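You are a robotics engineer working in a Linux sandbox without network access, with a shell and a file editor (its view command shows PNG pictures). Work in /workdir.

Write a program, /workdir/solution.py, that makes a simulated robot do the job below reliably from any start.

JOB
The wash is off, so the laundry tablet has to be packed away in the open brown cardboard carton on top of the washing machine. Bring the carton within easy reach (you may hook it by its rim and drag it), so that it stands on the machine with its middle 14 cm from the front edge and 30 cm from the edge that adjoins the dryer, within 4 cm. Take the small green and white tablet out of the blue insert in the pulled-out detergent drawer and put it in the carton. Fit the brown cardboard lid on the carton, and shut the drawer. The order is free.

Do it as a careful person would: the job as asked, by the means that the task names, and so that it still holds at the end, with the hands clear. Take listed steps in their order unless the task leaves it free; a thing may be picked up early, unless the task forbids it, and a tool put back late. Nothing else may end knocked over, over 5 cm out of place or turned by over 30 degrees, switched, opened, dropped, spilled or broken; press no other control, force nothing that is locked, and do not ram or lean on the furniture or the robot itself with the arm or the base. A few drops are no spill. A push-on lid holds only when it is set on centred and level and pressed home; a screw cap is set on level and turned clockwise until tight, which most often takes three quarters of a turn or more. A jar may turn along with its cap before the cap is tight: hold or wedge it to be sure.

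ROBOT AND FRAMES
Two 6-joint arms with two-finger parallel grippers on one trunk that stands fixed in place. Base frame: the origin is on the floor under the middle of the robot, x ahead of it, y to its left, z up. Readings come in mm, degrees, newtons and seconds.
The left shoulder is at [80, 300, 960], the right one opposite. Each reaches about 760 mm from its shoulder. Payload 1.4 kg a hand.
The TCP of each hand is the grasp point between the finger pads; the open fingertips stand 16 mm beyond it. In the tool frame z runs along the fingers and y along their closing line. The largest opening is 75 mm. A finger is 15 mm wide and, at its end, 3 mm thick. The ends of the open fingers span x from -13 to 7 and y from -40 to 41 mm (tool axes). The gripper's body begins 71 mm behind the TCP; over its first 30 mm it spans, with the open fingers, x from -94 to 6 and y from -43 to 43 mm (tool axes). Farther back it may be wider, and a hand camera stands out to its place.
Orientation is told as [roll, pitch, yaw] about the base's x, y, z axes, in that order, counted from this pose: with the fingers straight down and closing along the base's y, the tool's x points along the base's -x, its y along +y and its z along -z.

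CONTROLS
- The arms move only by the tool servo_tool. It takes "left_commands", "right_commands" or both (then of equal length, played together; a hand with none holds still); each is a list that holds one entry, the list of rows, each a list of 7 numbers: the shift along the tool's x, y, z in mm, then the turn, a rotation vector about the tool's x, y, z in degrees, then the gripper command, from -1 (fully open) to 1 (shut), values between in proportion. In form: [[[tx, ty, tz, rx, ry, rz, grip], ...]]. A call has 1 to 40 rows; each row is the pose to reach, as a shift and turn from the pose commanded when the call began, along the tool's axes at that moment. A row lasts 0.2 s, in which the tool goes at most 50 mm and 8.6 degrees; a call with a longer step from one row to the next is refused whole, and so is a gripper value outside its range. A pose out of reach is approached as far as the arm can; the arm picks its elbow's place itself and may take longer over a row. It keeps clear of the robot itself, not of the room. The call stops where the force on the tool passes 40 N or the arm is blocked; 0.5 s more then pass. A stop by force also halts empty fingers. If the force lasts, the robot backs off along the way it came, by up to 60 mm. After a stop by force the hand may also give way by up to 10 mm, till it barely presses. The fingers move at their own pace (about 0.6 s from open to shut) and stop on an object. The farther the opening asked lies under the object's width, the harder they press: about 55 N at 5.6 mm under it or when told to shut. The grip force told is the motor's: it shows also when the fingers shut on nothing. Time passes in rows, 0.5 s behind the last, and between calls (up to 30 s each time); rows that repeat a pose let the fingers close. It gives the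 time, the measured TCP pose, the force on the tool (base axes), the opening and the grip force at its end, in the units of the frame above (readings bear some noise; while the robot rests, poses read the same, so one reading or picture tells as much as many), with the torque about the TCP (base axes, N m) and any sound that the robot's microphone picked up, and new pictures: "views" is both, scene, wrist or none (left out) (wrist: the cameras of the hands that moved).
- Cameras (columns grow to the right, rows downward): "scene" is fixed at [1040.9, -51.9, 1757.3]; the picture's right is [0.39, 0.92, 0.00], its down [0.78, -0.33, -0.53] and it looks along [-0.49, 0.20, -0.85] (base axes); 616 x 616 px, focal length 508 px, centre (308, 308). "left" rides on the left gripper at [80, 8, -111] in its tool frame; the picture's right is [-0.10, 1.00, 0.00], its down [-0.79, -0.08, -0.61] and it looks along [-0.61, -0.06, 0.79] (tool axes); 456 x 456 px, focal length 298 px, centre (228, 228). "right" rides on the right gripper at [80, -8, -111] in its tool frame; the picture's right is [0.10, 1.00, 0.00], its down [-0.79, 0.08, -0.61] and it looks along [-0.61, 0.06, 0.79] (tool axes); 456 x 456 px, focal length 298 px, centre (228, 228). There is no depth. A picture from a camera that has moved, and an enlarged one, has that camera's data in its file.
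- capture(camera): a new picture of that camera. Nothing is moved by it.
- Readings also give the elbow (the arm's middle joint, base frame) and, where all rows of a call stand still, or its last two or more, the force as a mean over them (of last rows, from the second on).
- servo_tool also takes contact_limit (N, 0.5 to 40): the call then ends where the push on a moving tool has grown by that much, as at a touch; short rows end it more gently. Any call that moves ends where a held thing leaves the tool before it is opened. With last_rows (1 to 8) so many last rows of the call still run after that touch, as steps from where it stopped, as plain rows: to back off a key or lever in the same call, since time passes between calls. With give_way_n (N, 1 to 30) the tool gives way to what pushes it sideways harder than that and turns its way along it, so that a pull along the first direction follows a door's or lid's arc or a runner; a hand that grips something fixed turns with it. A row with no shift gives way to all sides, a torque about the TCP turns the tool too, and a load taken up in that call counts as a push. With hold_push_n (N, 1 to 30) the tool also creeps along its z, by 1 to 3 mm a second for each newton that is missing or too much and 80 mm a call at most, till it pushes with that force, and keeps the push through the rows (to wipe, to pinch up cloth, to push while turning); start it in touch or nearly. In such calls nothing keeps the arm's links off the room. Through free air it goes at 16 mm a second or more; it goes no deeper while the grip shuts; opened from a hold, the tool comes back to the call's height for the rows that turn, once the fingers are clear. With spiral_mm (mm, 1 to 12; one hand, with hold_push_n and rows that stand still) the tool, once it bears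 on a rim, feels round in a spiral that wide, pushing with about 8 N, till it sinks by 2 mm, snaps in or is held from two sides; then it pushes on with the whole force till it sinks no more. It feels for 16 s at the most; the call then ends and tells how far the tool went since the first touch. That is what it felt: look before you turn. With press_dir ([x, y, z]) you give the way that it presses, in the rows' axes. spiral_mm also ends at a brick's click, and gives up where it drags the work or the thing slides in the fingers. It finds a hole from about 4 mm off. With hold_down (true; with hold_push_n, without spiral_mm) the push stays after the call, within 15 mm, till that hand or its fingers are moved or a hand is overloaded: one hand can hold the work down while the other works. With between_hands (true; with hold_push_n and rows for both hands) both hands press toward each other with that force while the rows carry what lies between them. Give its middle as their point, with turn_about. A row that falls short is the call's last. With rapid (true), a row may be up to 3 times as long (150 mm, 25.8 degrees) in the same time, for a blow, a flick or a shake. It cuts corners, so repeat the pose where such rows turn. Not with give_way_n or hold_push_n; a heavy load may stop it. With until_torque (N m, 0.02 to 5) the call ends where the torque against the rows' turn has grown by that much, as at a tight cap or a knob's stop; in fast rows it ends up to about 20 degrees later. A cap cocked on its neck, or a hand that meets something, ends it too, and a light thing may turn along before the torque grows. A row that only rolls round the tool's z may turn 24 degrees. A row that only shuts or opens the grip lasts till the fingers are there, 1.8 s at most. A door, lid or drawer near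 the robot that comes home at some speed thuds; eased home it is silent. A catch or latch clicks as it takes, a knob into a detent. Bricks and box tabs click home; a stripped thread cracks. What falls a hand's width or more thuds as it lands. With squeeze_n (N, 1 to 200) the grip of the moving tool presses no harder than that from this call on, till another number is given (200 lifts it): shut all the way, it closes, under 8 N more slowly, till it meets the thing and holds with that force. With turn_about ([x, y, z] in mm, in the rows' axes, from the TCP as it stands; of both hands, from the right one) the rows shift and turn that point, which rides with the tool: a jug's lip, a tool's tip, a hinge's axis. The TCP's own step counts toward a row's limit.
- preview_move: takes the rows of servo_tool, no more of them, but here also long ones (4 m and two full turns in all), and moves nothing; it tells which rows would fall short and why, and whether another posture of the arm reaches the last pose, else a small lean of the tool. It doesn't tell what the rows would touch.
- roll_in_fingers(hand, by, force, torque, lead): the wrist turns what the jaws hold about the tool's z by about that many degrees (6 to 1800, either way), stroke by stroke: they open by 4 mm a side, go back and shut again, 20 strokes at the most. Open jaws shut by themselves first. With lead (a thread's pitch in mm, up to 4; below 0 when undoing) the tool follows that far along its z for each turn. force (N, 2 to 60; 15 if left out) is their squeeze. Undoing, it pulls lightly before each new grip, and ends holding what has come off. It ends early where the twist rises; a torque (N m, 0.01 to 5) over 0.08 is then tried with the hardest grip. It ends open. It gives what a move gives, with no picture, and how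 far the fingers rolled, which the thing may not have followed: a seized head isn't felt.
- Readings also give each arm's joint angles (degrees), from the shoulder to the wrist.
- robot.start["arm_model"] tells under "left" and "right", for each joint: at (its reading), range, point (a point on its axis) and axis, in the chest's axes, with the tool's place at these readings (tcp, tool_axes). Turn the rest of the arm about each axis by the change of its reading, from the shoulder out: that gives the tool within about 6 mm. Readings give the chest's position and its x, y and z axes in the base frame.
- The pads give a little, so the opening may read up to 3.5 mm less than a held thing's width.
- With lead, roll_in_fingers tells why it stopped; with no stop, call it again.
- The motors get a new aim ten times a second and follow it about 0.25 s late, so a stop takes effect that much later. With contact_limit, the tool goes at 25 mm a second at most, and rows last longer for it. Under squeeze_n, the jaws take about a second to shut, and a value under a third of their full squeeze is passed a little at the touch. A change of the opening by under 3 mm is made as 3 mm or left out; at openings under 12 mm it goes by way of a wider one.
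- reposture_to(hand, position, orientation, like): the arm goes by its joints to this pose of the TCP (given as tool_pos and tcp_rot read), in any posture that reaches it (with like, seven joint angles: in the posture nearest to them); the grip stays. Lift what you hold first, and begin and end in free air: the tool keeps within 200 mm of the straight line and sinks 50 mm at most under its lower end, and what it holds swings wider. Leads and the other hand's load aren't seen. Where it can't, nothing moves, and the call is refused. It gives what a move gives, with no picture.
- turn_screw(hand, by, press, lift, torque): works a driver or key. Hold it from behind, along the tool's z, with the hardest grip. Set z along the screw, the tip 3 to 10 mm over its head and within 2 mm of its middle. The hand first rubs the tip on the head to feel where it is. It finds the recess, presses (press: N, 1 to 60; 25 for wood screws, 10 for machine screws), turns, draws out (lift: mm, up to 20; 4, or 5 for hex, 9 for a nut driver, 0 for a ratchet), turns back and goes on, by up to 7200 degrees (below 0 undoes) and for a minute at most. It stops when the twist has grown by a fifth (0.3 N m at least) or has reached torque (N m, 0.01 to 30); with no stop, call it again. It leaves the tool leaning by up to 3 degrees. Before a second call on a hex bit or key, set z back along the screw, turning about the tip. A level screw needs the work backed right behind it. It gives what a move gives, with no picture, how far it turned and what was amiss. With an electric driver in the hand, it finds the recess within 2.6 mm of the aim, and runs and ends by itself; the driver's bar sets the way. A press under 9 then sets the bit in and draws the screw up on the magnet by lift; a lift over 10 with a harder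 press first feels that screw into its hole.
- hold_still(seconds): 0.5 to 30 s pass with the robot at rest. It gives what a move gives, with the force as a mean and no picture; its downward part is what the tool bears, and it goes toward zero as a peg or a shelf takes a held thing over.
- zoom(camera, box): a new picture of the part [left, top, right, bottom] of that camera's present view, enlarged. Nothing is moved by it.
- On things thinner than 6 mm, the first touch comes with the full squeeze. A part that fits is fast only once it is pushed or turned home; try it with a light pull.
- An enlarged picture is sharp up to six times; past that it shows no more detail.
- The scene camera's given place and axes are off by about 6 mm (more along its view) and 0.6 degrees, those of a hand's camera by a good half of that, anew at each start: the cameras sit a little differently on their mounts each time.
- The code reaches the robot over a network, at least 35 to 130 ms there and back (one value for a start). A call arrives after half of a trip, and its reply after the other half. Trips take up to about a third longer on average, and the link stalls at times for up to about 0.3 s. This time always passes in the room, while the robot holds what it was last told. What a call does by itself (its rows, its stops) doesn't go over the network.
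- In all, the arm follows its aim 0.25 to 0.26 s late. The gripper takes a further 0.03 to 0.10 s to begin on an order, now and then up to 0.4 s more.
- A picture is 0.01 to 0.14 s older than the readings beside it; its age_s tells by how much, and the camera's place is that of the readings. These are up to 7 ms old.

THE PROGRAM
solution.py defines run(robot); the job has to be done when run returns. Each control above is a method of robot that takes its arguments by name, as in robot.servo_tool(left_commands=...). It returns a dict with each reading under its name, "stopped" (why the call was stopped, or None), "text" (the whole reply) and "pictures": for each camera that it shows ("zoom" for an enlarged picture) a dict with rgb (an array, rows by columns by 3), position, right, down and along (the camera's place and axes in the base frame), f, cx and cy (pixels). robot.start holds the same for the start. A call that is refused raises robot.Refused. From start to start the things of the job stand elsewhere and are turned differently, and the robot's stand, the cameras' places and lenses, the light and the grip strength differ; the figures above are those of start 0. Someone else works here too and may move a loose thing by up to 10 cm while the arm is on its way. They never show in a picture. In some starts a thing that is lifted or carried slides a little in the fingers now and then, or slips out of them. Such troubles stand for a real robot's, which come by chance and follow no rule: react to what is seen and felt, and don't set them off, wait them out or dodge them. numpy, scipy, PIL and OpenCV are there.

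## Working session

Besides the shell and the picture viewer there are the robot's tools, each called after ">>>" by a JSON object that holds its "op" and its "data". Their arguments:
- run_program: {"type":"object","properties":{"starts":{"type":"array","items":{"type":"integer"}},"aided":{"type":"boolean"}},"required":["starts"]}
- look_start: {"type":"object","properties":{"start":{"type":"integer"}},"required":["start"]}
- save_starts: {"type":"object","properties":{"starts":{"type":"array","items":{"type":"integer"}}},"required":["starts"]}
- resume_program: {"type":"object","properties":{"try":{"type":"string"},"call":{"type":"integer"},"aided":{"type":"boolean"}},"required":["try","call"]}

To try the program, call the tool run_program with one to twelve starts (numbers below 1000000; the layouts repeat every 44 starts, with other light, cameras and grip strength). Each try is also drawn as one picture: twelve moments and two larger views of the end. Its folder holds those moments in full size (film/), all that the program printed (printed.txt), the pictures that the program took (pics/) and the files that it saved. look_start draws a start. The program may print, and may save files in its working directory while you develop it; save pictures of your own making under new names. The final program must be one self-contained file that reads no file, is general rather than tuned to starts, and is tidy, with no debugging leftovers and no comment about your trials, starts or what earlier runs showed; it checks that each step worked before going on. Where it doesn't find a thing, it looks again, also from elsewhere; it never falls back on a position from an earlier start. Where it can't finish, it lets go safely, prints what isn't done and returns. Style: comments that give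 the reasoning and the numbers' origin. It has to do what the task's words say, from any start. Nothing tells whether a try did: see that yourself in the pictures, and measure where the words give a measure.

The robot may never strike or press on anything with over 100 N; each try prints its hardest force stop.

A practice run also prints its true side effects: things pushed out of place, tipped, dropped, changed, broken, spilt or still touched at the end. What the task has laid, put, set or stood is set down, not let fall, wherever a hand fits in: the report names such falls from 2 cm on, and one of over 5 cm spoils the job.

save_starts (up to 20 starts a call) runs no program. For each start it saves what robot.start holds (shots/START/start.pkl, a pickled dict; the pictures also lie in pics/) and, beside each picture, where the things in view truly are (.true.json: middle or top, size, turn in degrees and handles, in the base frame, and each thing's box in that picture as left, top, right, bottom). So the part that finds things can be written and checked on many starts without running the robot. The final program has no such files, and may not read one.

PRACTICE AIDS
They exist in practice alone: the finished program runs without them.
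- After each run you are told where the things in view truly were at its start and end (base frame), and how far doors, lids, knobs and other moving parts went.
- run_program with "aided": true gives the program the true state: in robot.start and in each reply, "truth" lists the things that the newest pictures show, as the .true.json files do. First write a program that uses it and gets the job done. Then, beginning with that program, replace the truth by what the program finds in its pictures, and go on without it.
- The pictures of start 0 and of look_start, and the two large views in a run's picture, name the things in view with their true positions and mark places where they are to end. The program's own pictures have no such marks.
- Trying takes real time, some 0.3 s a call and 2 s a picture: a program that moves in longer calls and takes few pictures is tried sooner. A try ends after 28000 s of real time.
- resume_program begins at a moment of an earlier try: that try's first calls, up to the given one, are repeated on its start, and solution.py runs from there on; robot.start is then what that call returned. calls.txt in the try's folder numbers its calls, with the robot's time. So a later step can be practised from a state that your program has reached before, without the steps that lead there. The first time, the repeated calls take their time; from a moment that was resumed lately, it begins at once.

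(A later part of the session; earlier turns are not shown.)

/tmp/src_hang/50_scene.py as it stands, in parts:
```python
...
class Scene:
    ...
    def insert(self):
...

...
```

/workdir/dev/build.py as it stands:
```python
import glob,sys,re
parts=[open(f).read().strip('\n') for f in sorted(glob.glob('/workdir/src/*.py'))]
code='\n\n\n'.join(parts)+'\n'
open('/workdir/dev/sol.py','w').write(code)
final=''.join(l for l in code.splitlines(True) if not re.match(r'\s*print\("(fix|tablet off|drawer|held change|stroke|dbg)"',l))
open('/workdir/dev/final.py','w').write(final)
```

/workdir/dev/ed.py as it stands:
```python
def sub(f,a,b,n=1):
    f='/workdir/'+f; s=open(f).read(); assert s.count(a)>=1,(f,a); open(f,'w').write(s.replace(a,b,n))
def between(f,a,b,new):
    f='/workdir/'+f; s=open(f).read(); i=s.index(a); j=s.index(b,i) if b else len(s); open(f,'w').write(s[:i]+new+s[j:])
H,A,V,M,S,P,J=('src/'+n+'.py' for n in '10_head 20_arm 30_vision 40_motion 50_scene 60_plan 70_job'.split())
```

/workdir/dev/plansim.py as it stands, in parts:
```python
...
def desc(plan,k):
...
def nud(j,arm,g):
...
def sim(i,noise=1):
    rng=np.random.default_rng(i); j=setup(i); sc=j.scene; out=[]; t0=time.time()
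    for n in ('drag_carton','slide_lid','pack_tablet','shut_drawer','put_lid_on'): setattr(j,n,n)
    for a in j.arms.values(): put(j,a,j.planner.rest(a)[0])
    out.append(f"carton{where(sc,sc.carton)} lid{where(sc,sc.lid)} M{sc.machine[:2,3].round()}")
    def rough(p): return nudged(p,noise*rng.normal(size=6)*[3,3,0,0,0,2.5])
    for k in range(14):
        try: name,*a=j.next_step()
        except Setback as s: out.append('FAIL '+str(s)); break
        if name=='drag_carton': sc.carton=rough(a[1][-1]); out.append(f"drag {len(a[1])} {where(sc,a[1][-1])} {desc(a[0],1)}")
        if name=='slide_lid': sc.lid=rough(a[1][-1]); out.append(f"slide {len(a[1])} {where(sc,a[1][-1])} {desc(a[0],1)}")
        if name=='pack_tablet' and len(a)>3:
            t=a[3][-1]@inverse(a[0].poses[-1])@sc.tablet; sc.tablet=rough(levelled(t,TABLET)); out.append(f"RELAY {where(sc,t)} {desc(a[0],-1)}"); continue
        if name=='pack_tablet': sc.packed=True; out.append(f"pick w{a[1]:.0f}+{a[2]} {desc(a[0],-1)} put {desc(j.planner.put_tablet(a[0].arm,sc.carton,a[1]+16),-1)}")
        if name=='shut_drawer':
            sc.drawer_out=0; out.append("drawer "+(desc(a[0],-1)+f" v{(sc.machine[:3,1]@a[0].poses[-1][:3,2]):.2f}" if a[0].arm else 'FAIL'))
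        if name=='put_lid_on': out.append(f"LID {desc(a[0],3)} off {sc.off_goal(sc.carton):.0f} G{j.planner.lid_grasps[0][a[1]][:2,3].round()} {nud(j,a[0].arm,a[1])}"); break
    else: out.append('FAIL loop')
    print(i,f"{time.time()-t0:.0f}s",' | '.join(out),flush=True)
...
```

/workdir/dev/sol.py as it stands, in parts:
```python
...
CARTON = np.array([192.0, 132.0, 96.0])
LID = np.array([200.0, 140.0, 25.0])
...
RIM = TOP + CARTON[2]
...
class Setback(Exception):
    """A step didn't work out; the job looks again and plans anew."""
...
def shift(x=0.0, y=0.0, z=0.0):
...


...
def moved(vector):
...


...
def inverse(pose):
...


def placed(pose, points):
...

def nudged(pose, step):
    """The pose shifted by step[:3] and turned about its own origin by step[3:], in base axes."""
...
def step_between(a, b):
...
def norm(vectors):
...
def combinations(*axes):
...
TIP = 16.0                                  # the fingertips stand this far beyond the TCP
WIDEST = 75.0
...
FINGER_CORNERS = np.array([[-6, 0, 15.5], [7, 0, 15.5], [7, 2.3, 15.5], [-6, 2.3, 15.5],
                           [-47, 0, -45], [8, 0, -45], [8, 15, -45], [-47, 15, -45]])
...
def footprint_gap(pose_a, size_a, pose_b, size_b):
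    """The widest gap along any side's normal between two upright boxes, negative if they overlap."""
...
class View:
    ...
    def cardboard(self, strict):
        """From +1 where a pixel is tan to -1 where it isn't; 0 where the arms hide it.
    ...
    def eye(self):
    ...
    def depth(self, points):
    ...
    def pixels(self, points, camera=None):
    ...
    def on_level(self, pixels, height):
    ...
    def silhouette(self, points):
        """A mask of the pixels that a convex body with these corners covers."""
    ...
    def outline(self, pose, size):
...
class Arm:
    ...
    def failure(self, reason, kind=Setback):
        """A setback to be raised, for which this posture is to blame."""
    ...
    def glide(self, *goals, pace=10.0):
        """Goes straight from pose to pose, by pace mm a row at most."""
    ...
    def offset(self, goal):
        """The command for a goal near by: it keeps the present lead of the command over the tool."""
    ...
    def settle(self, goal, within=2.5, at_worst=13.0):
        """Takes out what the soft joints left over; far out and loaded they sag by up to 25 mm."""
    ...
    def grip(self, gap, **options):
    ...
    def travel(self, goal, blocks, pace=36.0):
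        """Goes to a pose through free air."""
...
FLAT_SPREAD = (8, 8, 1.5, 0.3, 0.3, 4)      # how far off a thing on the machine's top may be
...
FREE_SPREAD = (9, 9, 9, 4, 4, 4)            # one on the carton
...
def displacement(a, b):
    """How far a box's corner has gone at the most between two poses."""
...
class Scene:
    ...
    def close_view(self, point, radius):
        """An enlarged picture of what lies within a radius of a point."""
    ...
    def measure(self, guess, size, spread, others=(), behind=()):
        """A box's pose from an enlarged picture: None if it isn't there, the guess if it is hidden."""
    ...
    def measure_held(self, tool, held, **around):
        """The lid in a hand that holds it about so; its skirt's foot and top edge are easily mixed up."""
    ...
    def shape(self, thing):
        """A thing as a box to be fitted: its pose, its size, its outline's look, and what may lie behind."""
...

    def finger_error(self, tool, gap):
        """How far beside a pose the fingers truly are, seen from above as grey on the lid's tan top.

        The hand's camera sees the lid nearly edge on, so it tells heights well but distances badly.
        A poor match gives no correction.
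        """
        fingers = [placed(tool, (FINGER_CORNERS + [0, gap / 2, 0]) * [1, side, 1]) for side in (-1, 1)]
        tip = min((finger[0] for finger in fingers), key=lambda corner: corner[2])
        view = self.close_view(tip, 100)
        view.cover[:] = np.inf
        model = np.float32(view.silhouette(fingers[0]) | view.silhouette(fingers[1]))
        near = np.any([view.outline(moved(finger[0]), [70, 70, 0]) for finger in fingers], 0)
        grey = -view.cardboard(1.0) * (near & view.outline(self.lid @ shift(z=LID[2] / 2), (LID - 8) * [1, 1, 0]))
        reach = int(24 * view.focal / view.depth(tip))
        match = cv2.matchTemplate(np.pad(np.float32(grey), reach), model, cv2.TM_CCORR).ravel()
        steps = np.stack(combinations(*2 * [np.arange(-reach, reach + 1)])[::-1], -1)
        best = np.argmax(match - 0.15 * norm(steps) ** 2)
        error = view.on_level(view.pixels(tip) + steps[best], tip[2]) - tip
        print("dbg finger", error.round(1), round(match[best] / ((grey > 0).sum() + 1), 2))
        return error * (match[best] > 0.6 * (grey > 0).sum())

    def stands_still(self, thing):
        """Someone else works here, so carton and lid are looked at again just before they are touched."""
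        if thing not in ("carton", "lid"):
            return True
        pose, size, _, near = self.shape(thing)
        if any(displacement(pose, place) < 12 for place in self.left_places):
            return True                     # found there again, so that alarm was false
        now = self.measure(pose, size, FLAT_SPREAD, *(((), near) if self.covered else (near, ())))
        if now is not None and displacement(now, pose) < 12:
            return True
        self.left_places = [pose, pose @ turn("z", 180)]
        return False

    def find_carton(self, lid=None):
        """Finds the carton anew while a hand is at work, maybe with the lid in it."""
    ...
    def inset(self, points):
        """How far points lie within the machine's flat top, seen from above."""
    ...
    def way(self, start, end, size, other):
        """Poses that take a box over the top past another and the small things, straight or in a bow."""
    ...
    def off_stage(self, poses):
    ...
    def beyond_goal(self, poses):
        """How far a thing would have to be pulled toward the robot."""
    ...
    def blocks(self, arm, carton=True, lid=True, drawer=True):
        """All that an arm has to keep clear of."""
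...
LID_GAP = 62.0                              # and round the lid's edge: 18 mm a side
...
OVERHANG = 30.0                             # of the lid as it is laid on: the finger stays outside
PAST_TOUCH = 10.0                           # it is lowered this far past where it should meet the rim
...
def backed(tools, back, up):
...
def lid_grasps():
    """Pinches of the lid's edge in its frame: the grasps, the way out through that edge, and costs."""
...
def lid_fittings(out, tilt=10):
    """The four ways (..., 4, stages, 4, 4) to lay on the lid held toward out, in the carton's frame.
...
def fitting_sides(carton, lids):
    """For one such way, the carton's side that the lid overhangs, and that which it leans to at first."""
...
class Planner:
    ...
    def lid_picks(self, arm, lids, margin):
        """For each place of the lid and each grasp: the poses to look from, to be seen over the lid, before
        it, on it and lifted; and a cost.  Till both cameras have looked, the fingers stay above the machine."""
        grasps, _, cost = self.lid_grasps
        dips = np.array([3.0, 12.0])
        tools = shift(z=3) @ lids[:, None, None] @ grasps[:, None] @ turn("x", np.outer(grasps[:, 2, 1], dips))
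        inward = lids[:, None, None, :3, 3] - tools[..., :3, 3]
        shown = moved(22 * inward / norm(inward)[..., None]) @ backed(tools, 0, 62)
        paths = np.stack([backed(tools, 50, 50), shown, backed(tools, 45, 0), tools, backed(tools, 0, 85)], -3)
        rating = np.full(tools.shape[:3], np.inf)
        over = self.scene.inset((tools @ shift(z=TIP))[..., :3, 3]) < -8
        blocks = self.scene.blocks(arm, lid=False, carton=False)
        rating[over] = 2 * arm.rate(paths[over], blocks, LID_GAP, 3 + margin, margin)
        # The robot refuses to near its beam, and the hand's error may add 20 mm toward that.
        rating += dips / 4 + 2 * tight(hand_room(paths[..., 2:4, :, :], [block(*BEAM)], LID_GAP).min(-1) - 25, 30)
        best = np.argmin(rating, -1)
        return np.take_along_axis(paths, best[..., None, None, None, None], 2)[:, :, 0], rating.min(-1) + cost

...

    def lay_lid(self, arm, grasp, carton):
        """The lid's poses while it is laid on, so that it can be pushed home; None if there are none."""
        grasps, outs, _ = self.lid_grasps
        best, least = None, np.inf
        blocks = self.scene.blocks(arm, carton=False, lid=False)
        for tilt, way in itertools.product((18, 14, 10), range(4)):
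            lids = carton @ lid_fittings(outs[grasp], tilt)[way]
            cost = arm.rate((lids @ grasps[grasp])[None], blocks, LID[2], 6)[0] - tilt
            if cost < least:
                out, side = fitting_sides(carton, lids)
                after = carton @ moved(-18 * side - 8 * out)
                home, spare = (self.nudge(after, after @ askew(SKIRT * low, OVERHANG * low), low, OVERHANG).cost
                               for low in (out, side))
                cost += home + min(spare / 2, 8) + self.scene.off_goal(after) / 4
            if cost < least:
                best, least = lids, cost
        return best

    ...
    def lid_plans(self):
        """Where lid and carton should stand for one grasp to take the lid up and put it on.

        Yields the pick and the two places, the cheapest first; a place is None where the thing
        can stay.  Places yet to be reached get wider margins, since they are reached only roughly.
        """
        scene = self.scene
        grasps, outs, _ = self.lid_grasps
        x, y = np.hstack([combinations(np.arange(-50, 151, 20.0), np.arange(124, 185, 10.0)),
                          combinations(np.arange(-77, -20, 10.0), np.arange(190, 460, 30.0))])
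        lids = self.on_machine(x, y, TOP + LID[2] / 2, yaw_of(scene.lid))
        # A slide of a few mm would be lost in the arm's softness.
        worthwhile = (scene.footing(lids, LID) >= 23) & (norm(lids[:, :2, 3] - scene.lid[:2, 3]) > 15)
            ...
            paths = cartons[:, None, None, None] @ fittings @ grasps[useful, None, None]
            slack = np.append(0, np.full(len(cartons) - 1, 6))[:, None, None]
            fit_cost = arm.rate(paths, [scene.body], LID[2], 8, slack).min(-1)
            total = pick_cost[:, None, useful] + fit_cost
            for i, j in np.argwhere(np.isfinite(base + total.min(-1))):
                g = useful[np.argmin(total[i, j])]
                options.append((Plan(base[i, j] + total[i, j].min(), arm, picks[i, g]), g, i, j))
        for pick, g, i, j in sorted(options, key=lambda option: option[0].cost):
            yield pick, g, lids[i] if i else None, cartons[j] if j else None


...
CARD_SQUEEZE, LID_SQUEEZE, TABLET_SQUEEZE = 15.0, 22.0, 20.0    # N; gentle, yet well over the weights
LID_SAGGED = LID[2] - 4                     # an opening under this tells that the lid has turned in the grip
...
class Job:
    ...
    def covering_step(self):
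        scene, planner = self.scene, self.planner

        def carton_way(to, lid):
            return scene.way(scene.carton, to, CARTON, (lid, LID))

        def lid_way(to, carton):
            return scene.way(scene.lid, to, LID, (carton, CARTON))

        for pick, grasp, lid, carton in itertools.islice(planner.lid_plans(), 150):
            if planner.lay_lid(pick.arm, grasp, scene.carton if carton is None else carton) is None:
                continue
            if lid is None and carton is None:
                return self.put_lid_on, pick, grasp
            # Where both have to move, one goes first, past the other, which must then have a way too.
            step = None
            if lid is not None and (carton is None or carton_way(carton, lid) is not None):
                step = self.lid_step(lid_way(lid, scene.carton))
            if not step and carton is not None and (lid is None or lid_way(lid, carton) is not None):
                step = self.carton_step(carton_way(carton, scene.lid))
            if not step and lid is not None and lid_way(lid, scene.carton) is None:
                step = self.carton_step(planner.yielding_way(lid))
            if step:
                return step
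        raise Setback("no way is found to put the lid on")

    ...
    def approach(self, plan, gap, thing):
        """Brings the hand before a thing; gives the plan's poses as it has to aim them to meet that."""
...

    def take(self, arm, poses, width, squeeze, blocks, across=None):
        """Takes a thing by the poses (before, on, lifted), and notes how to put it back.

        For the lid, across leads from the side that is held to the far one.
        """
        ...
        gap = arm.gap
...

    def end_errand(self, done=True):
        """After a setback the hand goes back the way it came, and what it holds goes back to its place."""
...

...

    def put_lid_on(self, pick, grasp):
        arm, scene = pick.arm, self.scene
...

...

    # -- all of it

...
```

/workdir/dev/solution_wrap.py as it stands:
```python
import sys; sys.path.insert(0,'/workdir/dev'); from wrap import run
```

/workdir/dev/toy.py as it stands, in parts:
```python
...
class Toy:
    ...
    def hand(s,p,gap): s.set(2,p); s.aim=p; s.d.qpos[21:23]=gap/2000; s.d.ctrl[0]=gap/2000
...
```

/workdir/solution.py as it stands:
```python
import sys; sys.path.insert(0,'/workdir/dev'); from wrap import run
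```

```bash
cd /workdir; diff dev/src_038/70_job.py src/70_job.py; diff dev/src_038/60_plan.py src/60_plan.py; diff dev/src_038/40_motion.py src/40_motion.py; grep -n -B2 -A6 "FINGER_CORNERS =" src/*.py; cat dev/t41.py; cat dev/t33.py
```

```text
203c203
<         arm.reach(before)
---
>         arm.reach(before, at_worst=13 if across is None else 7)     # the lower finger may be on the machine's edge
426,428c426,430
<         look, *poses = self.approach(pick, LID_GAP, "lid")
<         arm.reach(look)
<         self.take(arm, poses, LID[2], LID_SQUEEZE, lambda: scene.blocks(arm, lid=False),
---
>         poses = self.approach(pick, LID_GAP, "lid")
>         arm.reach(*poses[:2])
>         poses = moved(-scene.finger_error(pick.poses[0] @ inverse(poses[0]) @ arm.pose, arm.opening)) @ poses
>         arm.reach(poses[0])
>         self.take(arm, poses[2:], LID[2], LID_SQUEEZE, lambda: scene.blocks(arm, lid=False),
430c432
<         lid = scene.measure_held(pick.poses[2] @ inverse(poses[1]) @ arm.pose, inverse(grasps[grasp]),
---
>         lid = scene.measure_held(pick.poses[0] @ inverse(poses[0]) @ arm.pose, inverse(grasps[grasp]),
433,436c435
<         _, down, drawn, level = lids @ inverse(held)
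<         arm.reach(shift(z=24) @ down)
<         arm.lower(down)
<         arm.glide(arm.offset(drawn), arm.offset(level), pace=5)
---
>         self.lay_lid(arm, lids, held)
441a441,452
> 
>     def lay_lid(self, arm, lids, held):
>         """The camera tells heights least well, so the rim's is taken from where the far skirt meets it."""
>         carton = self.scene.carton
>         out, side = fitting_sides(carton, lids)
>         spot = placed(carton, [(side - out + [0, 0, 1]) * CARTON / 2 + OVERHANG * out])
>         touch, *onward = lids[1:] @ inverse(held)
>         arm.reach(shift(z=30) @ touch)
>         arm.glide(arm.offset(touch), pace=5)
>         rise = placed(arm.pose @ inverse(touch), spot)[0, 2] - RIM - PAST_TOUCH
>         print("dbg rise", rise.round(1))
>         arm.glide(*(arm.offset(shift(z=rise) @ pose) for pose in onward), pace=5)
10a11
> PAST_TOUCH = 10.0                           # it is lowered this far past where it should meet the rim
75c76
< def lid_fittings(out):
---
> def lid_fittings(out, tilt=10):
78,80c79,82
<     It leans to one side by more than the skirt's height and comes down 14 mm beyond that wall.
<     It is drawn 8 mm past the touch, which pulls the carton square, and levelled while the pull
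<     goes on, so that the other skirt passes its wall.  The far skirt lies on the rim throughout.
---
>     It leans to one side by more than the skirt's height and comes down 14 mm beyond that wall, till
>     its far skirt has surely met the rim.  It is tilted down about that, so that the side skirt gets
>     a deep hold, and drawn 8 mm past the touch, which pulls the carton square.  Then it is levelled
>     while the pull goes on, so that the other skirt passes its wall.
82c84,85
<     lean, beyond, lift = np.array([(25, 14, 50), (25, 14, 7), (25, -8, 7), (0, -22, 1)]).T[..., None]
---
>     lean, beyond, fall, over_rim = np.array([(25, 14, 10, 38), (25, 14, 10, -PAST_TOUCH), (25, 14, tilt, -1),
>                                              (25, -8, tilt, -1), (0, -22, tilt, tilt - SKIRT)]).T[..., None]
85,86c88,96
<     lids = askew(10 * out + lean * side, OVERHANG * out + beyond * side)
<     return shift(z=lift[:, 0]) @ lids @ turn("z", np.array([[0], [0], [180], [180]]))
---
>     lids = askew(fall * out + lean * side, OVERHANG * out + beyond * side)
>     return shift(z=(over_rim + SKIRT - fall)[:, 0]) @ lids @ turn("z", np.array([[0], [0], [180], [180]]))
> 
> 
> def fitting_sides(carton, lids):
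>     """For one such way, the carton's side that the lid overhangs, and that which it leans to at first."""
>     first, last = (inverse(carton) @ lids[[0, -1]])[:, :3, 3] * [1, 1, 0]
>     side = ((first - last) / norm(first - last)).round()
>     return np.cross([0, 0, 1], side) * np.sign(np.cross([0, 0, 1], side) @ last), side
104c114
<         swing, shoulder, elbow = combinations(np.arange(-100, 101, 20.0), (-50, -30, -10), (105, 130))
---
>         swing, shoulder, elbow = combinations(np.arange(-100, 101, 20.0), (-50, -30, -15), (80, 105, 130))
109,111c119,122
<         # The other arm needs the room over the top and along its edges, up to a carried lid's height.
<         room = block((LEFT - 80, -40, TOP - 40), (RIGHT, BACK - 100, RIM + 150), scene.machine)
<         apart = (distance_to([room], centres) - radii).min(-1)
---
>         # The other arm needs the room over the top and along its edges, and that where its forearm crosses.
>         rooms = [block((LEFT - 80, -40, TOP - 40), (RIGHT, BACK - 100, RIM + 150), scene.machine),
>                  block((150, -250, TOP), (600, 250, RIM + 200))]
>         apart = (distance_to(rooms, centres) - radii).min(-1)
285,286c296,297
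<         """For each place of the lid and each grasp: the poses to look from, before it, on it and lifted,
<         and a cost.  Till the hand's camera has looked, the lower finger stays above the machine."""
---
>         """For each place of the lid and each grasp: the poses to look from, to be seen over the lid, before
>         it, on it and lifted; and a cost.  Till both cameras have looked, the fingers stay above the machine."""
290c301,303
<         paths = np.stack([backed(tools, 50, 50), backed(tools, 45, 0), tools, backed(tools, 0, 85)], -3)
---
>         inward = lids[:, None, None, :3, 3] - tools[..., :3, 3]
>         shown = moved(22 * inward / norm(inward)[..., None]) @ backed(tools, 0, 62)
>         paths = np.stack([backed(tools, 50, 50), shown, backed(tools, 45, 0), tools, backed(tools, 0, 85)], -3)
296c309
<         rating += dips / 4 + 2 * tight(hand_room(paths[..., 1:3, :, :], [block(*BEAM)], LID_GAP).min(-1) - 25, 30)
---
>         rating += dips / 4 + 2 * tight(hand_room(paths[..., 2:4, :, :], [block(*BEAM)], LID_GAP).min(-1) - 25, 30)
339,340c352,355
<         for lids in carton @ lid_fittings(outs[grasp]):
<             cost = arm.rate((lids @ grasps[grasp])[None], self.scene.blocks(arm, carton=False, lid=False), LID[2], 6)[0]
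---
>         blocks = self.scene.blocks(arm, carton=False, lid=False)
>         for tilt, way in itertools.product((18, 14, 10), range(4)):
>             lids = carton @ lid_fittings(outs[grasp], tilt)[way]
>             cost = arm.rate((lids @ grasps[grasp])[None], blocks, LID[2], 6)[0] - tilt
342,345c357
<                 # The lid overhangs toward out, and at first also toward the side that it leans to.
<                 first, last = (inverse(carton) @ lids[[0, -1]])[:, :3, 3] * [1, 1, 0]
<                 side = ((first - last) / norm(first - last)).round()
<                 out = np.cross([0, 0, 1], side) * np.sign(np.cross([0, 0, 1], side) @ last)
---
>                 out, side = fitting_sides(carton, lids)
347,348c359,360
<                 home, spare = (self.nudge(after, after @ askew(SKIRT * way, OVERHANG * way), way, OVERHANG).cost
<                                for way in (out, side))
---
>                 home, spare = (self.nudge(after, after @ askew(SKIRT * low, OVERHANG * low), low, OVERHANG).cost
>                                for low in (out, side))
405c417
<             fittings = lid_fittings(outs[useful])[:, :, (0, 1, 3)]
---
>             fittings = lid_fittings(outs[useful])[:, :, (0, 1, 4)]
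65c65
<         """The arm as blocks, for the other one to keep clear of."""
---
>         """The arm as blocks, for the other one to keep clear of; the robot won't let that within 50 mm."""
68c68
<         low, high = (placed(inverse(swing), centres) + side * radii[:, None] for side in (-1, 1))
---
>         low, high = (placed(inverse(swing), centres) + side * (radii[:, None] + 50) for side in (-1, 1))
114c114
<     def reach(self, *goals):
---
>     def reach(self, *goals, **limits):
117,125c117
<         self.settle(goals[-1])
< 
<     def lower(self, goal):
<         """Goes down to a pose where it may touch, and makes up for the friction that holds it short."""
<         self.glide(self.offset(goal), pace=5)
<         for _ in range(2):
<             short = self.pose[2, 3] - goal[2, 3]
<             if short > 2:
<                 self.glide(shift(z=-short) @ self.aim, pace=5)
---
>         self.settle(goals[-1], **limits)
src/20_arm.py-71-                      + [[-45, 0, z, 32] for z in (-105, -140, -175)]
src/20_arm.py-72-                      + [[10, 0, -122, 10], [35, 0, -122, 10], [58, 0, -122, 10], [84, 0, -122, 19]], float)
src/20_arm.py:73:FINGER_CORNERS = np.array([[-6, 0, 15.5], [7, 0, 15.5], [7, 2.3, 15.5], [-6, 2.3, 15.5],
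src/20_arm.py-74-                           [-47, 0, -45], [8, 0, -45], [8, 15, -45], [-47, 15, -45]])
src/20_arm.py-75-FINGERS = range(2 * len(FINGER_BALLS))      # where these lie among an arm's balls
src/20_arm.py-76-FINGER_ENDS = [i + k * len(FINGER_BALLS) for k in (0, 1) for i in range(8)]
src/20_arm.py-77-LIMBS = (slice(0, -7), slice(-7, -3), slice(-3, None))      # hand, forearm and upper arm
src/20_arm.py-78-
src/20_arm.py-79-
"overlay of finger_error"
from rl import *
import sol
def tool(r,h):
    a,b,c=r[h+'_tcp_rot']; return moved(r[h+'_tool_pos'])@turn('z',c)@turn('y',b)@turn('x',a)@DOWN
ims=[]
for f in sorted(glob.glob('/workdir/runs/'+sys.argv[1]+'/log.pkl')):
    name=f.split('/')[-2]; R=Run(name)
    st=[pickle.loads(v)[0] for v in pickle.load(open(R.d+'/states.pkl','rb')).values()][0]
    for k in R.calls('finger_error')[:2]:
        j=[j for j,l in enumerate(R.lines) if l.startswith(f'{k} ')][0]
        fx=np.array(re.findall(r'-?\d+\.',[l for l in R.lines[:j] if l.startswith('# fix')][-1].split('[')[1]),float)
        e=np.array(R.lines[j+1].split('[')[1].split(']')[0].split(),float)
        h='left' if ' l x' in R.lines[j-1] else 'right'; r=R.log[k-2][2]; T=moved(-fx)@tool(r,h)
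        v=View(R.pic(k),st['camera_error'],st['white']); im=np.ascontiguousarray(R.pic(k)['rgb'][...,::-1])
        for TT,c in ((T,(0,0,255)),(moved(e)@T,(0,255,0))):
            for side in (-1,1):
                P=placed(TT,(FINGER_CORNERS+[0,r[h+'_finger_gap']/2,0])*[1,side,1])
                cv2.polylines(im,[cv2.convexHull(np.round(v.pixels(P)).astype(np.int32))],True,c,1,cv2.LINE_AA)
        im=cv2.resize(im,(345,345),interpolation=cv2.INTER_AREA); cv2.putText(im,f'{name[9:]}:{k}',(4,16),0,.55,(0,255,255),2); ims.append(im)
ims=ims[:12]
while len(ims)%4: ims.append(0*ims[0])
cv2.imwrite('m.png',np.vstack([np.hstack(ims[i:i+4]) for i in range(0,len(ims),4)]))
"true bite on the lid from the scene zoom; saves cases for tests of the hand fit"
from rl import *
import os
def tool(r,h):
    a,b,c=r[h+'_tcp_rot']; return moved(r[h+'_tool_pos'])@turn('z',c)@turn('y',b)@turn('x',a)@DOWN
cases=[]; ims=[]
for f in sorted(glob.glob('/workdir/runs/'+sys.argv[1]+'/log.pkl')):
    name=f.split('/')[-2]; R=Run(name)
    if not R.calls('locate.wide') or not R.calls('put_lid_on'): continue
    looks=[k for k in R.calls('put_lid_on.approach.hand_view')]; helds=R.calls('put_lid_on.measure_held')
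    st=[pickle.loads(v)[0] for v in pickle.load(open(R.d+'/states.pkl','rb')).values()][0]
    for n,k in enumerate(looks[:2]):
        m=[x for x in helds if k<x<k+22]
        if not m: continue
        m=m[0]; line=[l for l in R.lines if l.startswith(f'{m-1} ')][0]; h='left' if ' l x' in line else 'right'
        sc=R.scene(m); sc.camera_error=st['camera_error']; T=R.truth(m); t=T['keepsake box lid']; t0=R.truth(k)
        view=sc.view(R.pic(m)); tl=tool(R.log[m-2][2],h)
        g=[x for x in R.calls('take.grip') if k<x<m][0]; on=tool(R.log[g-2][2],h)
        l0=standing(*t0['keepsake box lid']['centre'],t0['keepsake box lid']['yaw'])
        best=None
        for dip in (0,6,12,18):
            z=tl[:3,2]; ax=np.cross([0,0,1],z); ax/=norm(ax)
            guess=nudged(standing(*t['centre'],t['yaw']),np.append([0,0,0],dip*ax))
            p,s,_=fit_box(view,guess,LID,(3,3,3,3,3,2),[(standing(*T['keepsake box']['centre'],T['keepsake box']['yaw']),CARTON)])
            if best is None or s>best[1]: best=p,s
        lid=best[0]
        x,y=np.meshgrid(np.arange(-96,97.),np.arange(-66,67.)); P=np.stack([x,y,0*x+LID[2]/2+1.5],-1)
        b=sample(view.bright,view.pixels(placed(lid,P.reshape(-1,3)))).reshape(x.shape); dark=b<0.5*np.nanmedian(b)
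        loc=inverse(lid)@tl; d=loc[:3,2]; tip=loc[:3,3]+16*d
        dark&=norm(P-tip)<60
        i=np.argmax(np.abs(d[:2])+0.01*(np.abs(tip[:2])-LID[:2]/2)); out=-np.sign(d[i])*np.eye(3)[i]
        bite=(LID/2@np.abs(out)-P[dark]@out).max() if dark.any() else np.nan
        fw=P[dark]@d; true_tip=P[dark][fw>fw.max()-4].mean(0)+2*d if dark.any() else tip*np.nan
        # where the readings had the tip on the lid before the grip, against where it truly is
        lid0=l0@turn('z',180*(l0[:3,0]@lid[:3,0]<0)); read_tip=(inverse(lid0)@on@shift(z=16))[:3,3]
        ideal=lid0[:3,:3]@((read_tip-true_tip)*[1,1,0])
        fix=[l for l in R.lines[[j for j,l in enumerate(R.lines) if l.startswith(f'{k} ')][0]:] if l.startswith('# fix')][0]
        fx=np.array(re.findall(r'-?\d+\.',fix.split('[')[1]),float); fwd=on[:3,2]*[1,1,0]; fwd/=norm(fwd); lat=np.cross([0,0,1],fwd)
        print(name[1:].replace('_start',':'),k,f"s{best[1]:.2f} bite {bite:.0f} ideal {ideal[:2].round()} fix {fx} err fwd {(fx-ideal)@fwd:.0f} lat {(fx-ideal)@lat:.0f}")
        r=R.log[k-2][2] if R.log[k-2][0]=='servo_tool' else R.log[k-3][2]
        cases.append(dict(name=name,k=k,hand=h,pic=R.pic(k),tool=tool(r,h),gap=r[h+'_finger_gap'],mount=st.get('mounts',{}).get(h),lid=l0@shift(z=.5),carton=standing(*t0['keepsake box']['centre'],t0['keepsake box']['yaw']),on=on,ideal=ideal,machine=st['machine']))
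pickle.dump(cases,open('bites.pkl','wb'))
```

```bash
cd /workdir; sed -n 34,62p src/50_scene.py; sed -n 196,202p src/50_scene.py; sed -n 335,352p src/50_scene.py; grep -n "SPREAD" src/10_head.py src/30_vision.py src/50_scene.py | head; sed -n '/def fit_box_loosely/,/^def /p' src/30_vision.py
```

```text
    def view(self, picture):
        view = View(picture, self.camera_error, self.white)
        for arm in self.arms.values():
            view.hide_balls(*arm.balls())
        return view

    def wide_view(self):
        self.picture = self.link.call("capture", camera="scene")["pictures"]["scene"]
        self.overview = self.view(self.picture)
        return self.overview

    def close_view(self, point, radius):
        """An enlarged picture of what lies within a radius of a point."""
        whole = self.overview
        size = whole.cover.shape[0]
        side = int(np.clip(2 * radius * whole.focal / whole.depth(point), size / 6, size))
        left, top = (int(np.clip(c - side / 2, 0, size - side)) for c in whole.pixels(point))
        reply = self.link.call("zoom", camera="scene", box=[left, top, left + side, top + side])
        return self.view(reply["pictures"]["zoom"])

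    def hand_view(self, arm):
        """The first picture, taken with the fingers open and empty, tells how the camera sits."""
        view = View(self.link.call("capture", camera=arm.hand)["pictures"][arm.hand])
        if arm.hand not in self.mounts:
            self.mounts[arm.hand] = find_mount(view, arm.pose, arm.opening)
        view.camera = arm.pose @ self.mounts[arm.hand]
        balls = hand_balls(arm.opening)
        view.hide_balls(placed(arm.pose, balls[:, :3]), balls[:, 3] - 3)
        return view
    def measure(self, guess, size, spread, others=(), behind=()):
        """A box's pose from an enlarged picture: None if it isn't there, the guess if it is hidden."""
        pose, support, share = fit_box(self.close_view(guess[:3, 3], 165), guess, size, spread, others, behind)
        if share < 0.15:
            return guess
        return pose if support >= SURE - 0.05 else None

    def local(self, points):
        return placed(inverse(self.machine), np.reshape(points, (-1, 3))).reshape(np.shape(points))

    def inset(self, points):
        """How far points lie within the machine's flat top, seen from above."""
        x, y = np.moveaxis(self.local(points)[..., :2], -1, 0)
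        return np.min([x - LEFT, RIGHT - x, y - SHOULDER, BACK - y], 0)

    def on_top(self, point):
        return self.inset(point) > 0

    def on_lid(self, point):
        return self.lid is not None and distance_to([(self.lid, LID)], point[None])[0] < 3

    def in_drawer(self, point):
        x, y, _ = self.local(point)
        return abs(x) < PANEL_HALF and PANEL_FACE < y < FRONT

src/50_scene.py:3:FLAT_SPREAD = (8, 8, 1.5, 0.3, 0.3, 4)      # how far off a thing on the machine's top may be
src/50_scene.py:4:SLID_SPREAD = (12, 12, 1.5, 0.3, 0.3, 7)    # one that has just been slid
src/50_scene.py:5:INSERT_SPREAD = (8, 8, 0.3, 0.1, 0.1, 4)    # the insert, which lies loose in the drawer
src/50_scene.py:6:FREE_SPREAD = (9, 9, 9, 4, 4, 4)            # one on the carton
src/50_scene.py:7:HELD_SPREAD = (8, 8, 8, 6, 6, 4)            # one in the hand, about its grasp
src/50_scene.py:8:ARM_SPREAD = (8, 8, 8, 2.5, 2.5, 2.5)       # and the hand itself, from where it is read
src/50_scene.py:80:            fits += [fit_box(view, pose, size, FLAT_SPREAD, others)
src/50_scene.py:141:        carton = self.measure(rough_carton, CARTON, FLAT_SPREAD, [(rough_lid, LID)])
src/50_scene.py:142:        lid = self.measure(rough_lid, LID, FLAT_SPREAD, [(rough_carton, CARTON)])
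src/50_scene.py:144:            lid = self.measure(rough_lid, LID, FREE_SPREAD, [(rough_carton, CARTON)])
def fit_box_loosely(view, guess, size, spread, pivot, steps, **options):
    """Fits a box that may be so far off that it shows other edges than its guess would.

    The fit starts from several steps aside and is run again with the edges that then show.  Of
    fits that are borne out alike, the nearest is taken.  Gives the pose and its support.
    """
    fits = []
    for start in moved(steps) @ guess:
        seen = fit_box(view, start, size, spread, pivot=pivot, **options)[0]
        pose, support, _ = fit_box(view, start, size, spread, seen=seen, pivot=pivot, **options)
        off = step_between(guess @ moved(pivot), pose @ moved(pivot))
        fits.append((support - norm(off[:3]) / 250 - norm(off[3:]) / 200, pose, support))
    return max(fits, key=lambda fit: fit[0])[1:]


def search_box(view, machine, size, others=(), strict=1.0):
```

```bash
cd /workdir/dev; cat > e1.py <<'EOF'
from ed import *
between(S,'    def finger_error','    def stands_still','''    def grasp_error(self, grasp):
        """How far beside its place on the lid the upper finger has shut, seen as grey on the tan top.

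        The hand's camera sees the lid nearly edge on, so it tells heights well but distances badly.
        A poor match gives no correction.
        """
        lid = self.measure(self.lid, LID, FREE_SPREAD, [(self.carton, CARTON)])
        if lid is None:
            return np.zeros(3)
        finger = placed(lid @ grasp, (FINGER_CORNERS + [0, LID[2] / 2, 0]) * [1, grasp[2, 1], 1])
        tip = finger[0]
        view = self.close_view(tip, 100)
        view.cover[:] = np.inf
        near = view.outline(moved(tip), [70, 70, 0]) & view.outline(lid @ shift(z=LID[2] / 2), (LID - 8) * [1, 1, 0])
        grey = np.float32(-view.cardboard(1.0) * near)
        reach = int(24 * view.focal / view.depth(tip))
        match = cv2.matchTemplate(np.pad(grey, reach), np.float32(view.silhouette(finger)), cv2.TM_CCORR).ravel()
        steps = np.stack(combinations(*2 * [np.arange(-reach, reach + 1)])[::-1], -1)
        best = np.argmax(match - 0.15 * norm(steps) ** 2)
        error = view.on_level(view.pixels(tip) + steps[best], tip[2]) - tip
        print("dbg finger", error.round(1), round(match[best] / ((grey > 0).sum() + 1), 2), step_between(self.lid, lid).round(1))
        return error * (match[best] >= 0.6 * (grey > 0).sum())

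''')
sub(P,'''the poses to look from, to be seen over the lid, before
        it, on it and lifted; and a cost.  Till both cameras have looked, the fingers stay above the machine."""''',
'''the poses to look from, before it, on it and lifted,
        and a cost.  Till the hand's camera has looked, the lower finger stays above the machine."""''')
between(P,'        inward = lids[:, None, None, :3, 3] - tools','        blocks = self.scene.blocks(arm, lid=False, carton=False)','''        tips, along = (tools @ shift(z=TIP))[..., :3, 3], tools[..., :3, 2]
        # Fingers that point along the machine's edge come down well beside it, lest the lower one land on it.
        away = self.scene.inset(tips)[..., None] - self.scene.inset(tips[..., None, :] + np.eye(3))
        beside = moved(18 * (away - (away * along).sum(-1, keepdims=True) * along) * [1, 1, 0]) @ tools
        paths = np.stack([backed(beside, 50, 50), backed(beside, 45, 0), tools, backed(tools, 0, 85)], -3)
        rating = np.full(tools.shape[:3], np.inf)
        over = self.scene.inset(tips) < -8
''')
sub(P,'paths[..., 2:4, :, :]','paths[..., 1:3, :, :]')
sub(P,'''    def lay_lid(self, arm, grasp, carton):
        """The lid's poses while it is laid on, so that it can be pushed home; None if there are none."""
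        grasps, outs, _ = self.lid_grasps
''','''    def lay_lid(self, arm, grasp, out, carton):
        """The lid's poses while it is laid on, so that it can be pushed home; None if there are none."""
''')
sub(P,'lid_fittings(outs[grasp], tilt)[way]','lid_fittings(out, tilt)[way]')
sub(P,'(lids @ grasps[grasp])[None]','(lids @ grasp)[None]')
sub(P,'''                out, side = fitting_sides(carton, lids)
                after = carton @ moved(-18 * side - 8 * out)
''','''                end, side = fitting_sides(carton, lids)
                after = carton @ moved(-18 * side - 8 * end)
''')
sub(P,'for low in (out, side))','for low in (end, side))')
sub(P,'''        Yields the pick and the two places, the cheapest first; a place is None where the thing
        can stay.  Places yet to be reached get wider margins, since they are reached only roughly.''',
'''        Yields the pick, its grasp, the way out of that and the two places, the cheapest first; a place
        is None where the thing can stay.  Places yet to be reached get wider margins, since they are
        reached only roughly.''')
sub(P,'yield pick, g, lids[i]','yield pick, grasps[g], outs[g], lids[i]')
sub(J,'for pick, grasp, lid, carton in','for pick, grasp, out, lid, carton in')
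sub(J,'planner.lay_lid(pick.arm, grasp, scene.carton if','planner.lay_lid(pick.arm, grasp, out, scene.carton if')
sub(J,'return self.put_lid_on, pick, grasp','return self.put_lid_on, pick, grasp, out')
between(J,'    def take(','    def end_errand','''    def take(self, arm, poses, width, squeeze, blocks, across=None, check=None):
        """Takes a thing by the poses (before, on, lifted), and notes how to put it back.

        For the lid, across leads from the side that is held to the far one, and check tells how far
        off the fingers have shut; if that is much, they shut anew.  Gives the tool's pose as they did.
        """
        before, on, lifted = poses
        gap = arm.gap
        arm.reach(before)
        lead = step_between(before, arm.aim)            # noted in free air, since a touch spoils it
        try:
            for may_mend in (check is not None, False):
                arm.reach(on)
                arm.grip(0, squeeze_n=squeeze)
                if abs(arm.opening - width) > 7:
                    raise arm.failure("the fingers missed")
                error = check() if may_mend else np.zeros(3)
                if norm(error) < 6:
                    break
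                arm.grip(gap)
                on, lifted = moved(-error) @ [on, lifted]
            gripped, on = arm.pose, arm.aim
            arm.glide(nudged(lifted, lead))
            arm.settle(lifted, within=8, at_worst=np.inf)
        except Setback:
            arm.grip(gap)
            arm.glide(nudged(before, lead))
            raise
        arm.trail = [arm.aim]
        self.errand = arm, gap, (nudged(before, lead), on, arm.aim), blocks, across
        return gripped

''')
between(J,'    def put_lid_on','    # -- all of it','''    def put_lid_on(self, pick, grasp, out):
        arm, scene = pick.arm, self.scene
        self.pressed = False
        look, *poses = self.approach(pick, LID_GAP, "lid")
        arm.reach(look)
        gripped = self.take(arm, poses, LID[2], LID_SQUEEZE, lambda: scene.blocks(arm, lid=False),
                            across=-scene.lid[:3, :3] @ (out * LID), check=lambda: scene.grasp_error(grasp))
        lid = scene.measure_held(pick.poses[2] @ inverse(gripped) @ arm.pose, inverse(grasp),
                                 others=[(scene.carton, CARTON)])
        lids, held = self.hold_lid_over_carton(arm, grasp, out, inverse(arm.pose) @ lid)
        self.lay_lid(arm, lids, held)
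        arm.grip(WIDEST)
        arm.trail = []
        arm.glide(moved(50 * lids[-1, :3, :3] @ out) @ arm.aim, pace=8)
        scene.lid = lids[-1]
        self.end_errand()

    def lay_lid(self, arm, lids, held):
        """The camera tells heights least well, so the rim's is taken from where the far skirt meets it."""
        carton = self.scene.carton
        end, side = fitting_sides(carton, lids)
        spot = placed(carton, [(side - end + [0, 0, 1]) * CARTON / 2 + OVERHANG * end])
        touch, *onward = lids[1:] @ inverse(held)
        arm.reach(shift(z=30) @ touch)
        arm.glide(arm.offset(touch), pace=5)
        rise = placed(arm.pose @ inverse(touch), spot)[0, 2] - RIM - PAST_TOUCH
        print("dbg rise", rise.round(1))
        tilted, drawn, level = shift(z=rise) @ onward
        # Where the joints turn back, their friction swallows up to 2 cm of a move.
        for pose in (tilted, drawn):
            arm.reach(pose, within=4, at_worst=np.inf)
        arm.glide(arm.offset(level), pace=5)

    def hold_lid_over_carton(self, arm, grasp, out, held):
        """Carries the lid to where the carton now is; gives its poses from there on, and that in the hand."""
        scene, planner = self.scene, self.planner
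        x, y = combinations(np.linspace(-82, 82, 8), np.linspace(-52, 52, 6))
        for _ in range(3):
            # The arm's error counts in the measured grasp; failing that, the planned one has to do.
            ways = (planner.lay_lid(arm, one, out, scene.carton) for one in (inverse(held), grasp))
            lids = next((way for way in ways if way is not None), None)
            if lids is None:
                break
            # The load is taken thicker than it is, since the arm sags on its way.
            arm.load = np.insert(placed(held, np.stack([x, y, 0 * x], -1)), 3, 27, 1)
            arm.travel(shift(z=15) @ lids[0] @ inverse(held), scene.blocks(arm, lid=False), pace=25)
            if arm.opening < LID_SAGGED:
                raise Setback("the lid has slipped in the fingers")
            arm.reach(lids[0] @ inverse(held))
            # The arm's error changes with its posture, so the lid is measured again where it counts.
            lid = scene.measure_held(arm.pose, held, behind=[(scene.carton, CARTON)])
            print("held change", step_between(arm.pose @ held, lid).round(1))
            held = inverse(arm.pose) @ lid
            now = scene.measure(scene.carton, CARTON, FLAT_SPREAD, [(lid, LID)])
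            if now is not None and displacement(now, scene.carton) < 7:
                return lids, held
            scene.find_carton(lid)
            # An open carton is easily fetched back, a shut one isn't; but the lid needs its place to wait in.
            if (scene.off_stage(scene.carton) > 25 and scene.beyond_goal(scene.carton) > -20
                    and footprint_gap(scene.carton, CARTON, scene.lid, LID) > 12):
                break
        raise Setback("the carton has been moved too far to put the lid on")

''')
EOF
python3 e1.py && python3 build.py; sed -n 16,34p plansim.py; cat var.py
```

```text
def desc(plan,k):
    p=plan.poses[k]; q=arm_joints(plan.arm.hand,p)
    return f"{plan.arm.hand[0]} c{plan.cost:.0f} dip{np.degrees(np.arcsin(-p[2,2])):.0f} q{q[3:].round().astype(int).tolist()}"
def where(sc,p): return f"({sc.local(p[:3,3])[0]:.0f},{sc.local(p[:3,3])[1]:.0f},{wrapped(yaw_of(p)-yaw_of(sc.machine),180):.0f})"
def nud(j,arm,g):
    c=j.scene.carton; L=j.planner.lay_lid(arm,g,c); o=(inverse(c)@L[-1])[:2,3]; r=[]
    i=np.argmax(abs(o)); w0=np.sign(o[i])*np.eye(3)[i]; w1=np.cross([0,0,1],w0)
    for w in (w0,w1,-w1,-w0):
        p=j.planner.nudge(c,c@askew(SKIRT*w,12*w),w,20); r.append(f"{p.cost:.0f}")
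    return f"fit{arm.rate((L@j.planner.lid_grasps[0][g])[None],j.scene.blocks(arm,carton=False,lid=False),25,6)[0]:.0f} N"+'/'.join(r)
def sim(i,noise=1):
    rng=np.random.default_rng(i); j=setup(i); sc=j.scene; out=[]; t0=time.time()
    for n in ('drag_carton','slide_lid','pack_tablet','shut_drawer','put_lid_on'): setattr(j,n,n)
    for a in j.arms.values(): put(j,a,j.planner.rest(a)[0])
    out.append(f"carton{where(sc,sc.carton)} lid{where(sc,sc.lid)} M{sc.machine[:2,3].round()}")
    def rough(p): return nudged(p,noise*rng.normal(size=6)*[3,3,0,0,0,2.5])
    for k in range(14):
        try: name,*a=j.next_step()
        except Setback as s: out.append('FAIL '+str(s)); break
"var.py NAME 'old=>new' ... : plansim on a variant of sol.py"
import sys,os,subprocess,shutil,re
name=sys.argv[1]; d='/tmp/var_'+name; os.makedirs(d,exist_ok=True)
s=open('/workdir/dev/sol.py').read()
for x in sys.argv[2:]:
    a,b=x.split('=>'); assert a in s,a; s=s.replace(a,b)
open(d+'/sol.py','w').write(s)
ps=[subprocess.Popen([sys.executable,'-c',f"import sys; sys.path[:0]=['{d}','/workdir/dev']; import sol, plansim\nfor i in range({k},44,2): plansim.sim(i)"],stdout=open(f'{d}/p{k}.txt','w'),cwd=d,env=dict(os.environ,OMP_NUM_THREADS='1')) for k in (0,1)]
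[p.wait() for p in ps]
r={}
for k in (0,1):
    for l in open(f'{d}/p{k}.txt'):
        m=re.search(r'LID (\w) c(\d+)',l)
        if l[0].isdigit(): r[int(l.split()[0])]=(int(m.group(2)) if m else 999,l.count('|'))
print(name,'steps',sum(v[1] for v in r.values()),'median',sorted(v[0] for v in r.values())[22],' '.join(f"{i}:{r[i][0]}" for i in sorted(r) if r[i][0]>35))
```

```bash
cd /workdir/dev; cat > e1.py <<'EOF'
from ed import *
F='dev/plansim.py'
sub(F,'def nud(j,arm,g):','def nud(j,arm,g,o):')
sub(F,'lay_lid(arm,g,c)','lay_lid(arm,g,o,c)')
sub(F,'L@j.planner.lid_grasps[0][g]','L@g')
sub(F,'desc(a[0],3)','desc(a[0],2)')
sub(F,'G{j.planner.lid_grasps[0][a[1]][:2,3].round()} {nud(j,a[0].arm,a[1])}','G{a[1][:2,3].round()} {nud(j,a[0].arm,a[1],a[2])}')
EOF
python3 e1.py; time python3 var.py cur; cp solution_wrap.py ../solution.py
```

```text
cur steps 258 median 10 6:78 21:39 27:127 29:81 34:39
real	1m51.666s
user	3m6.983s
sys	0m28.930s
```

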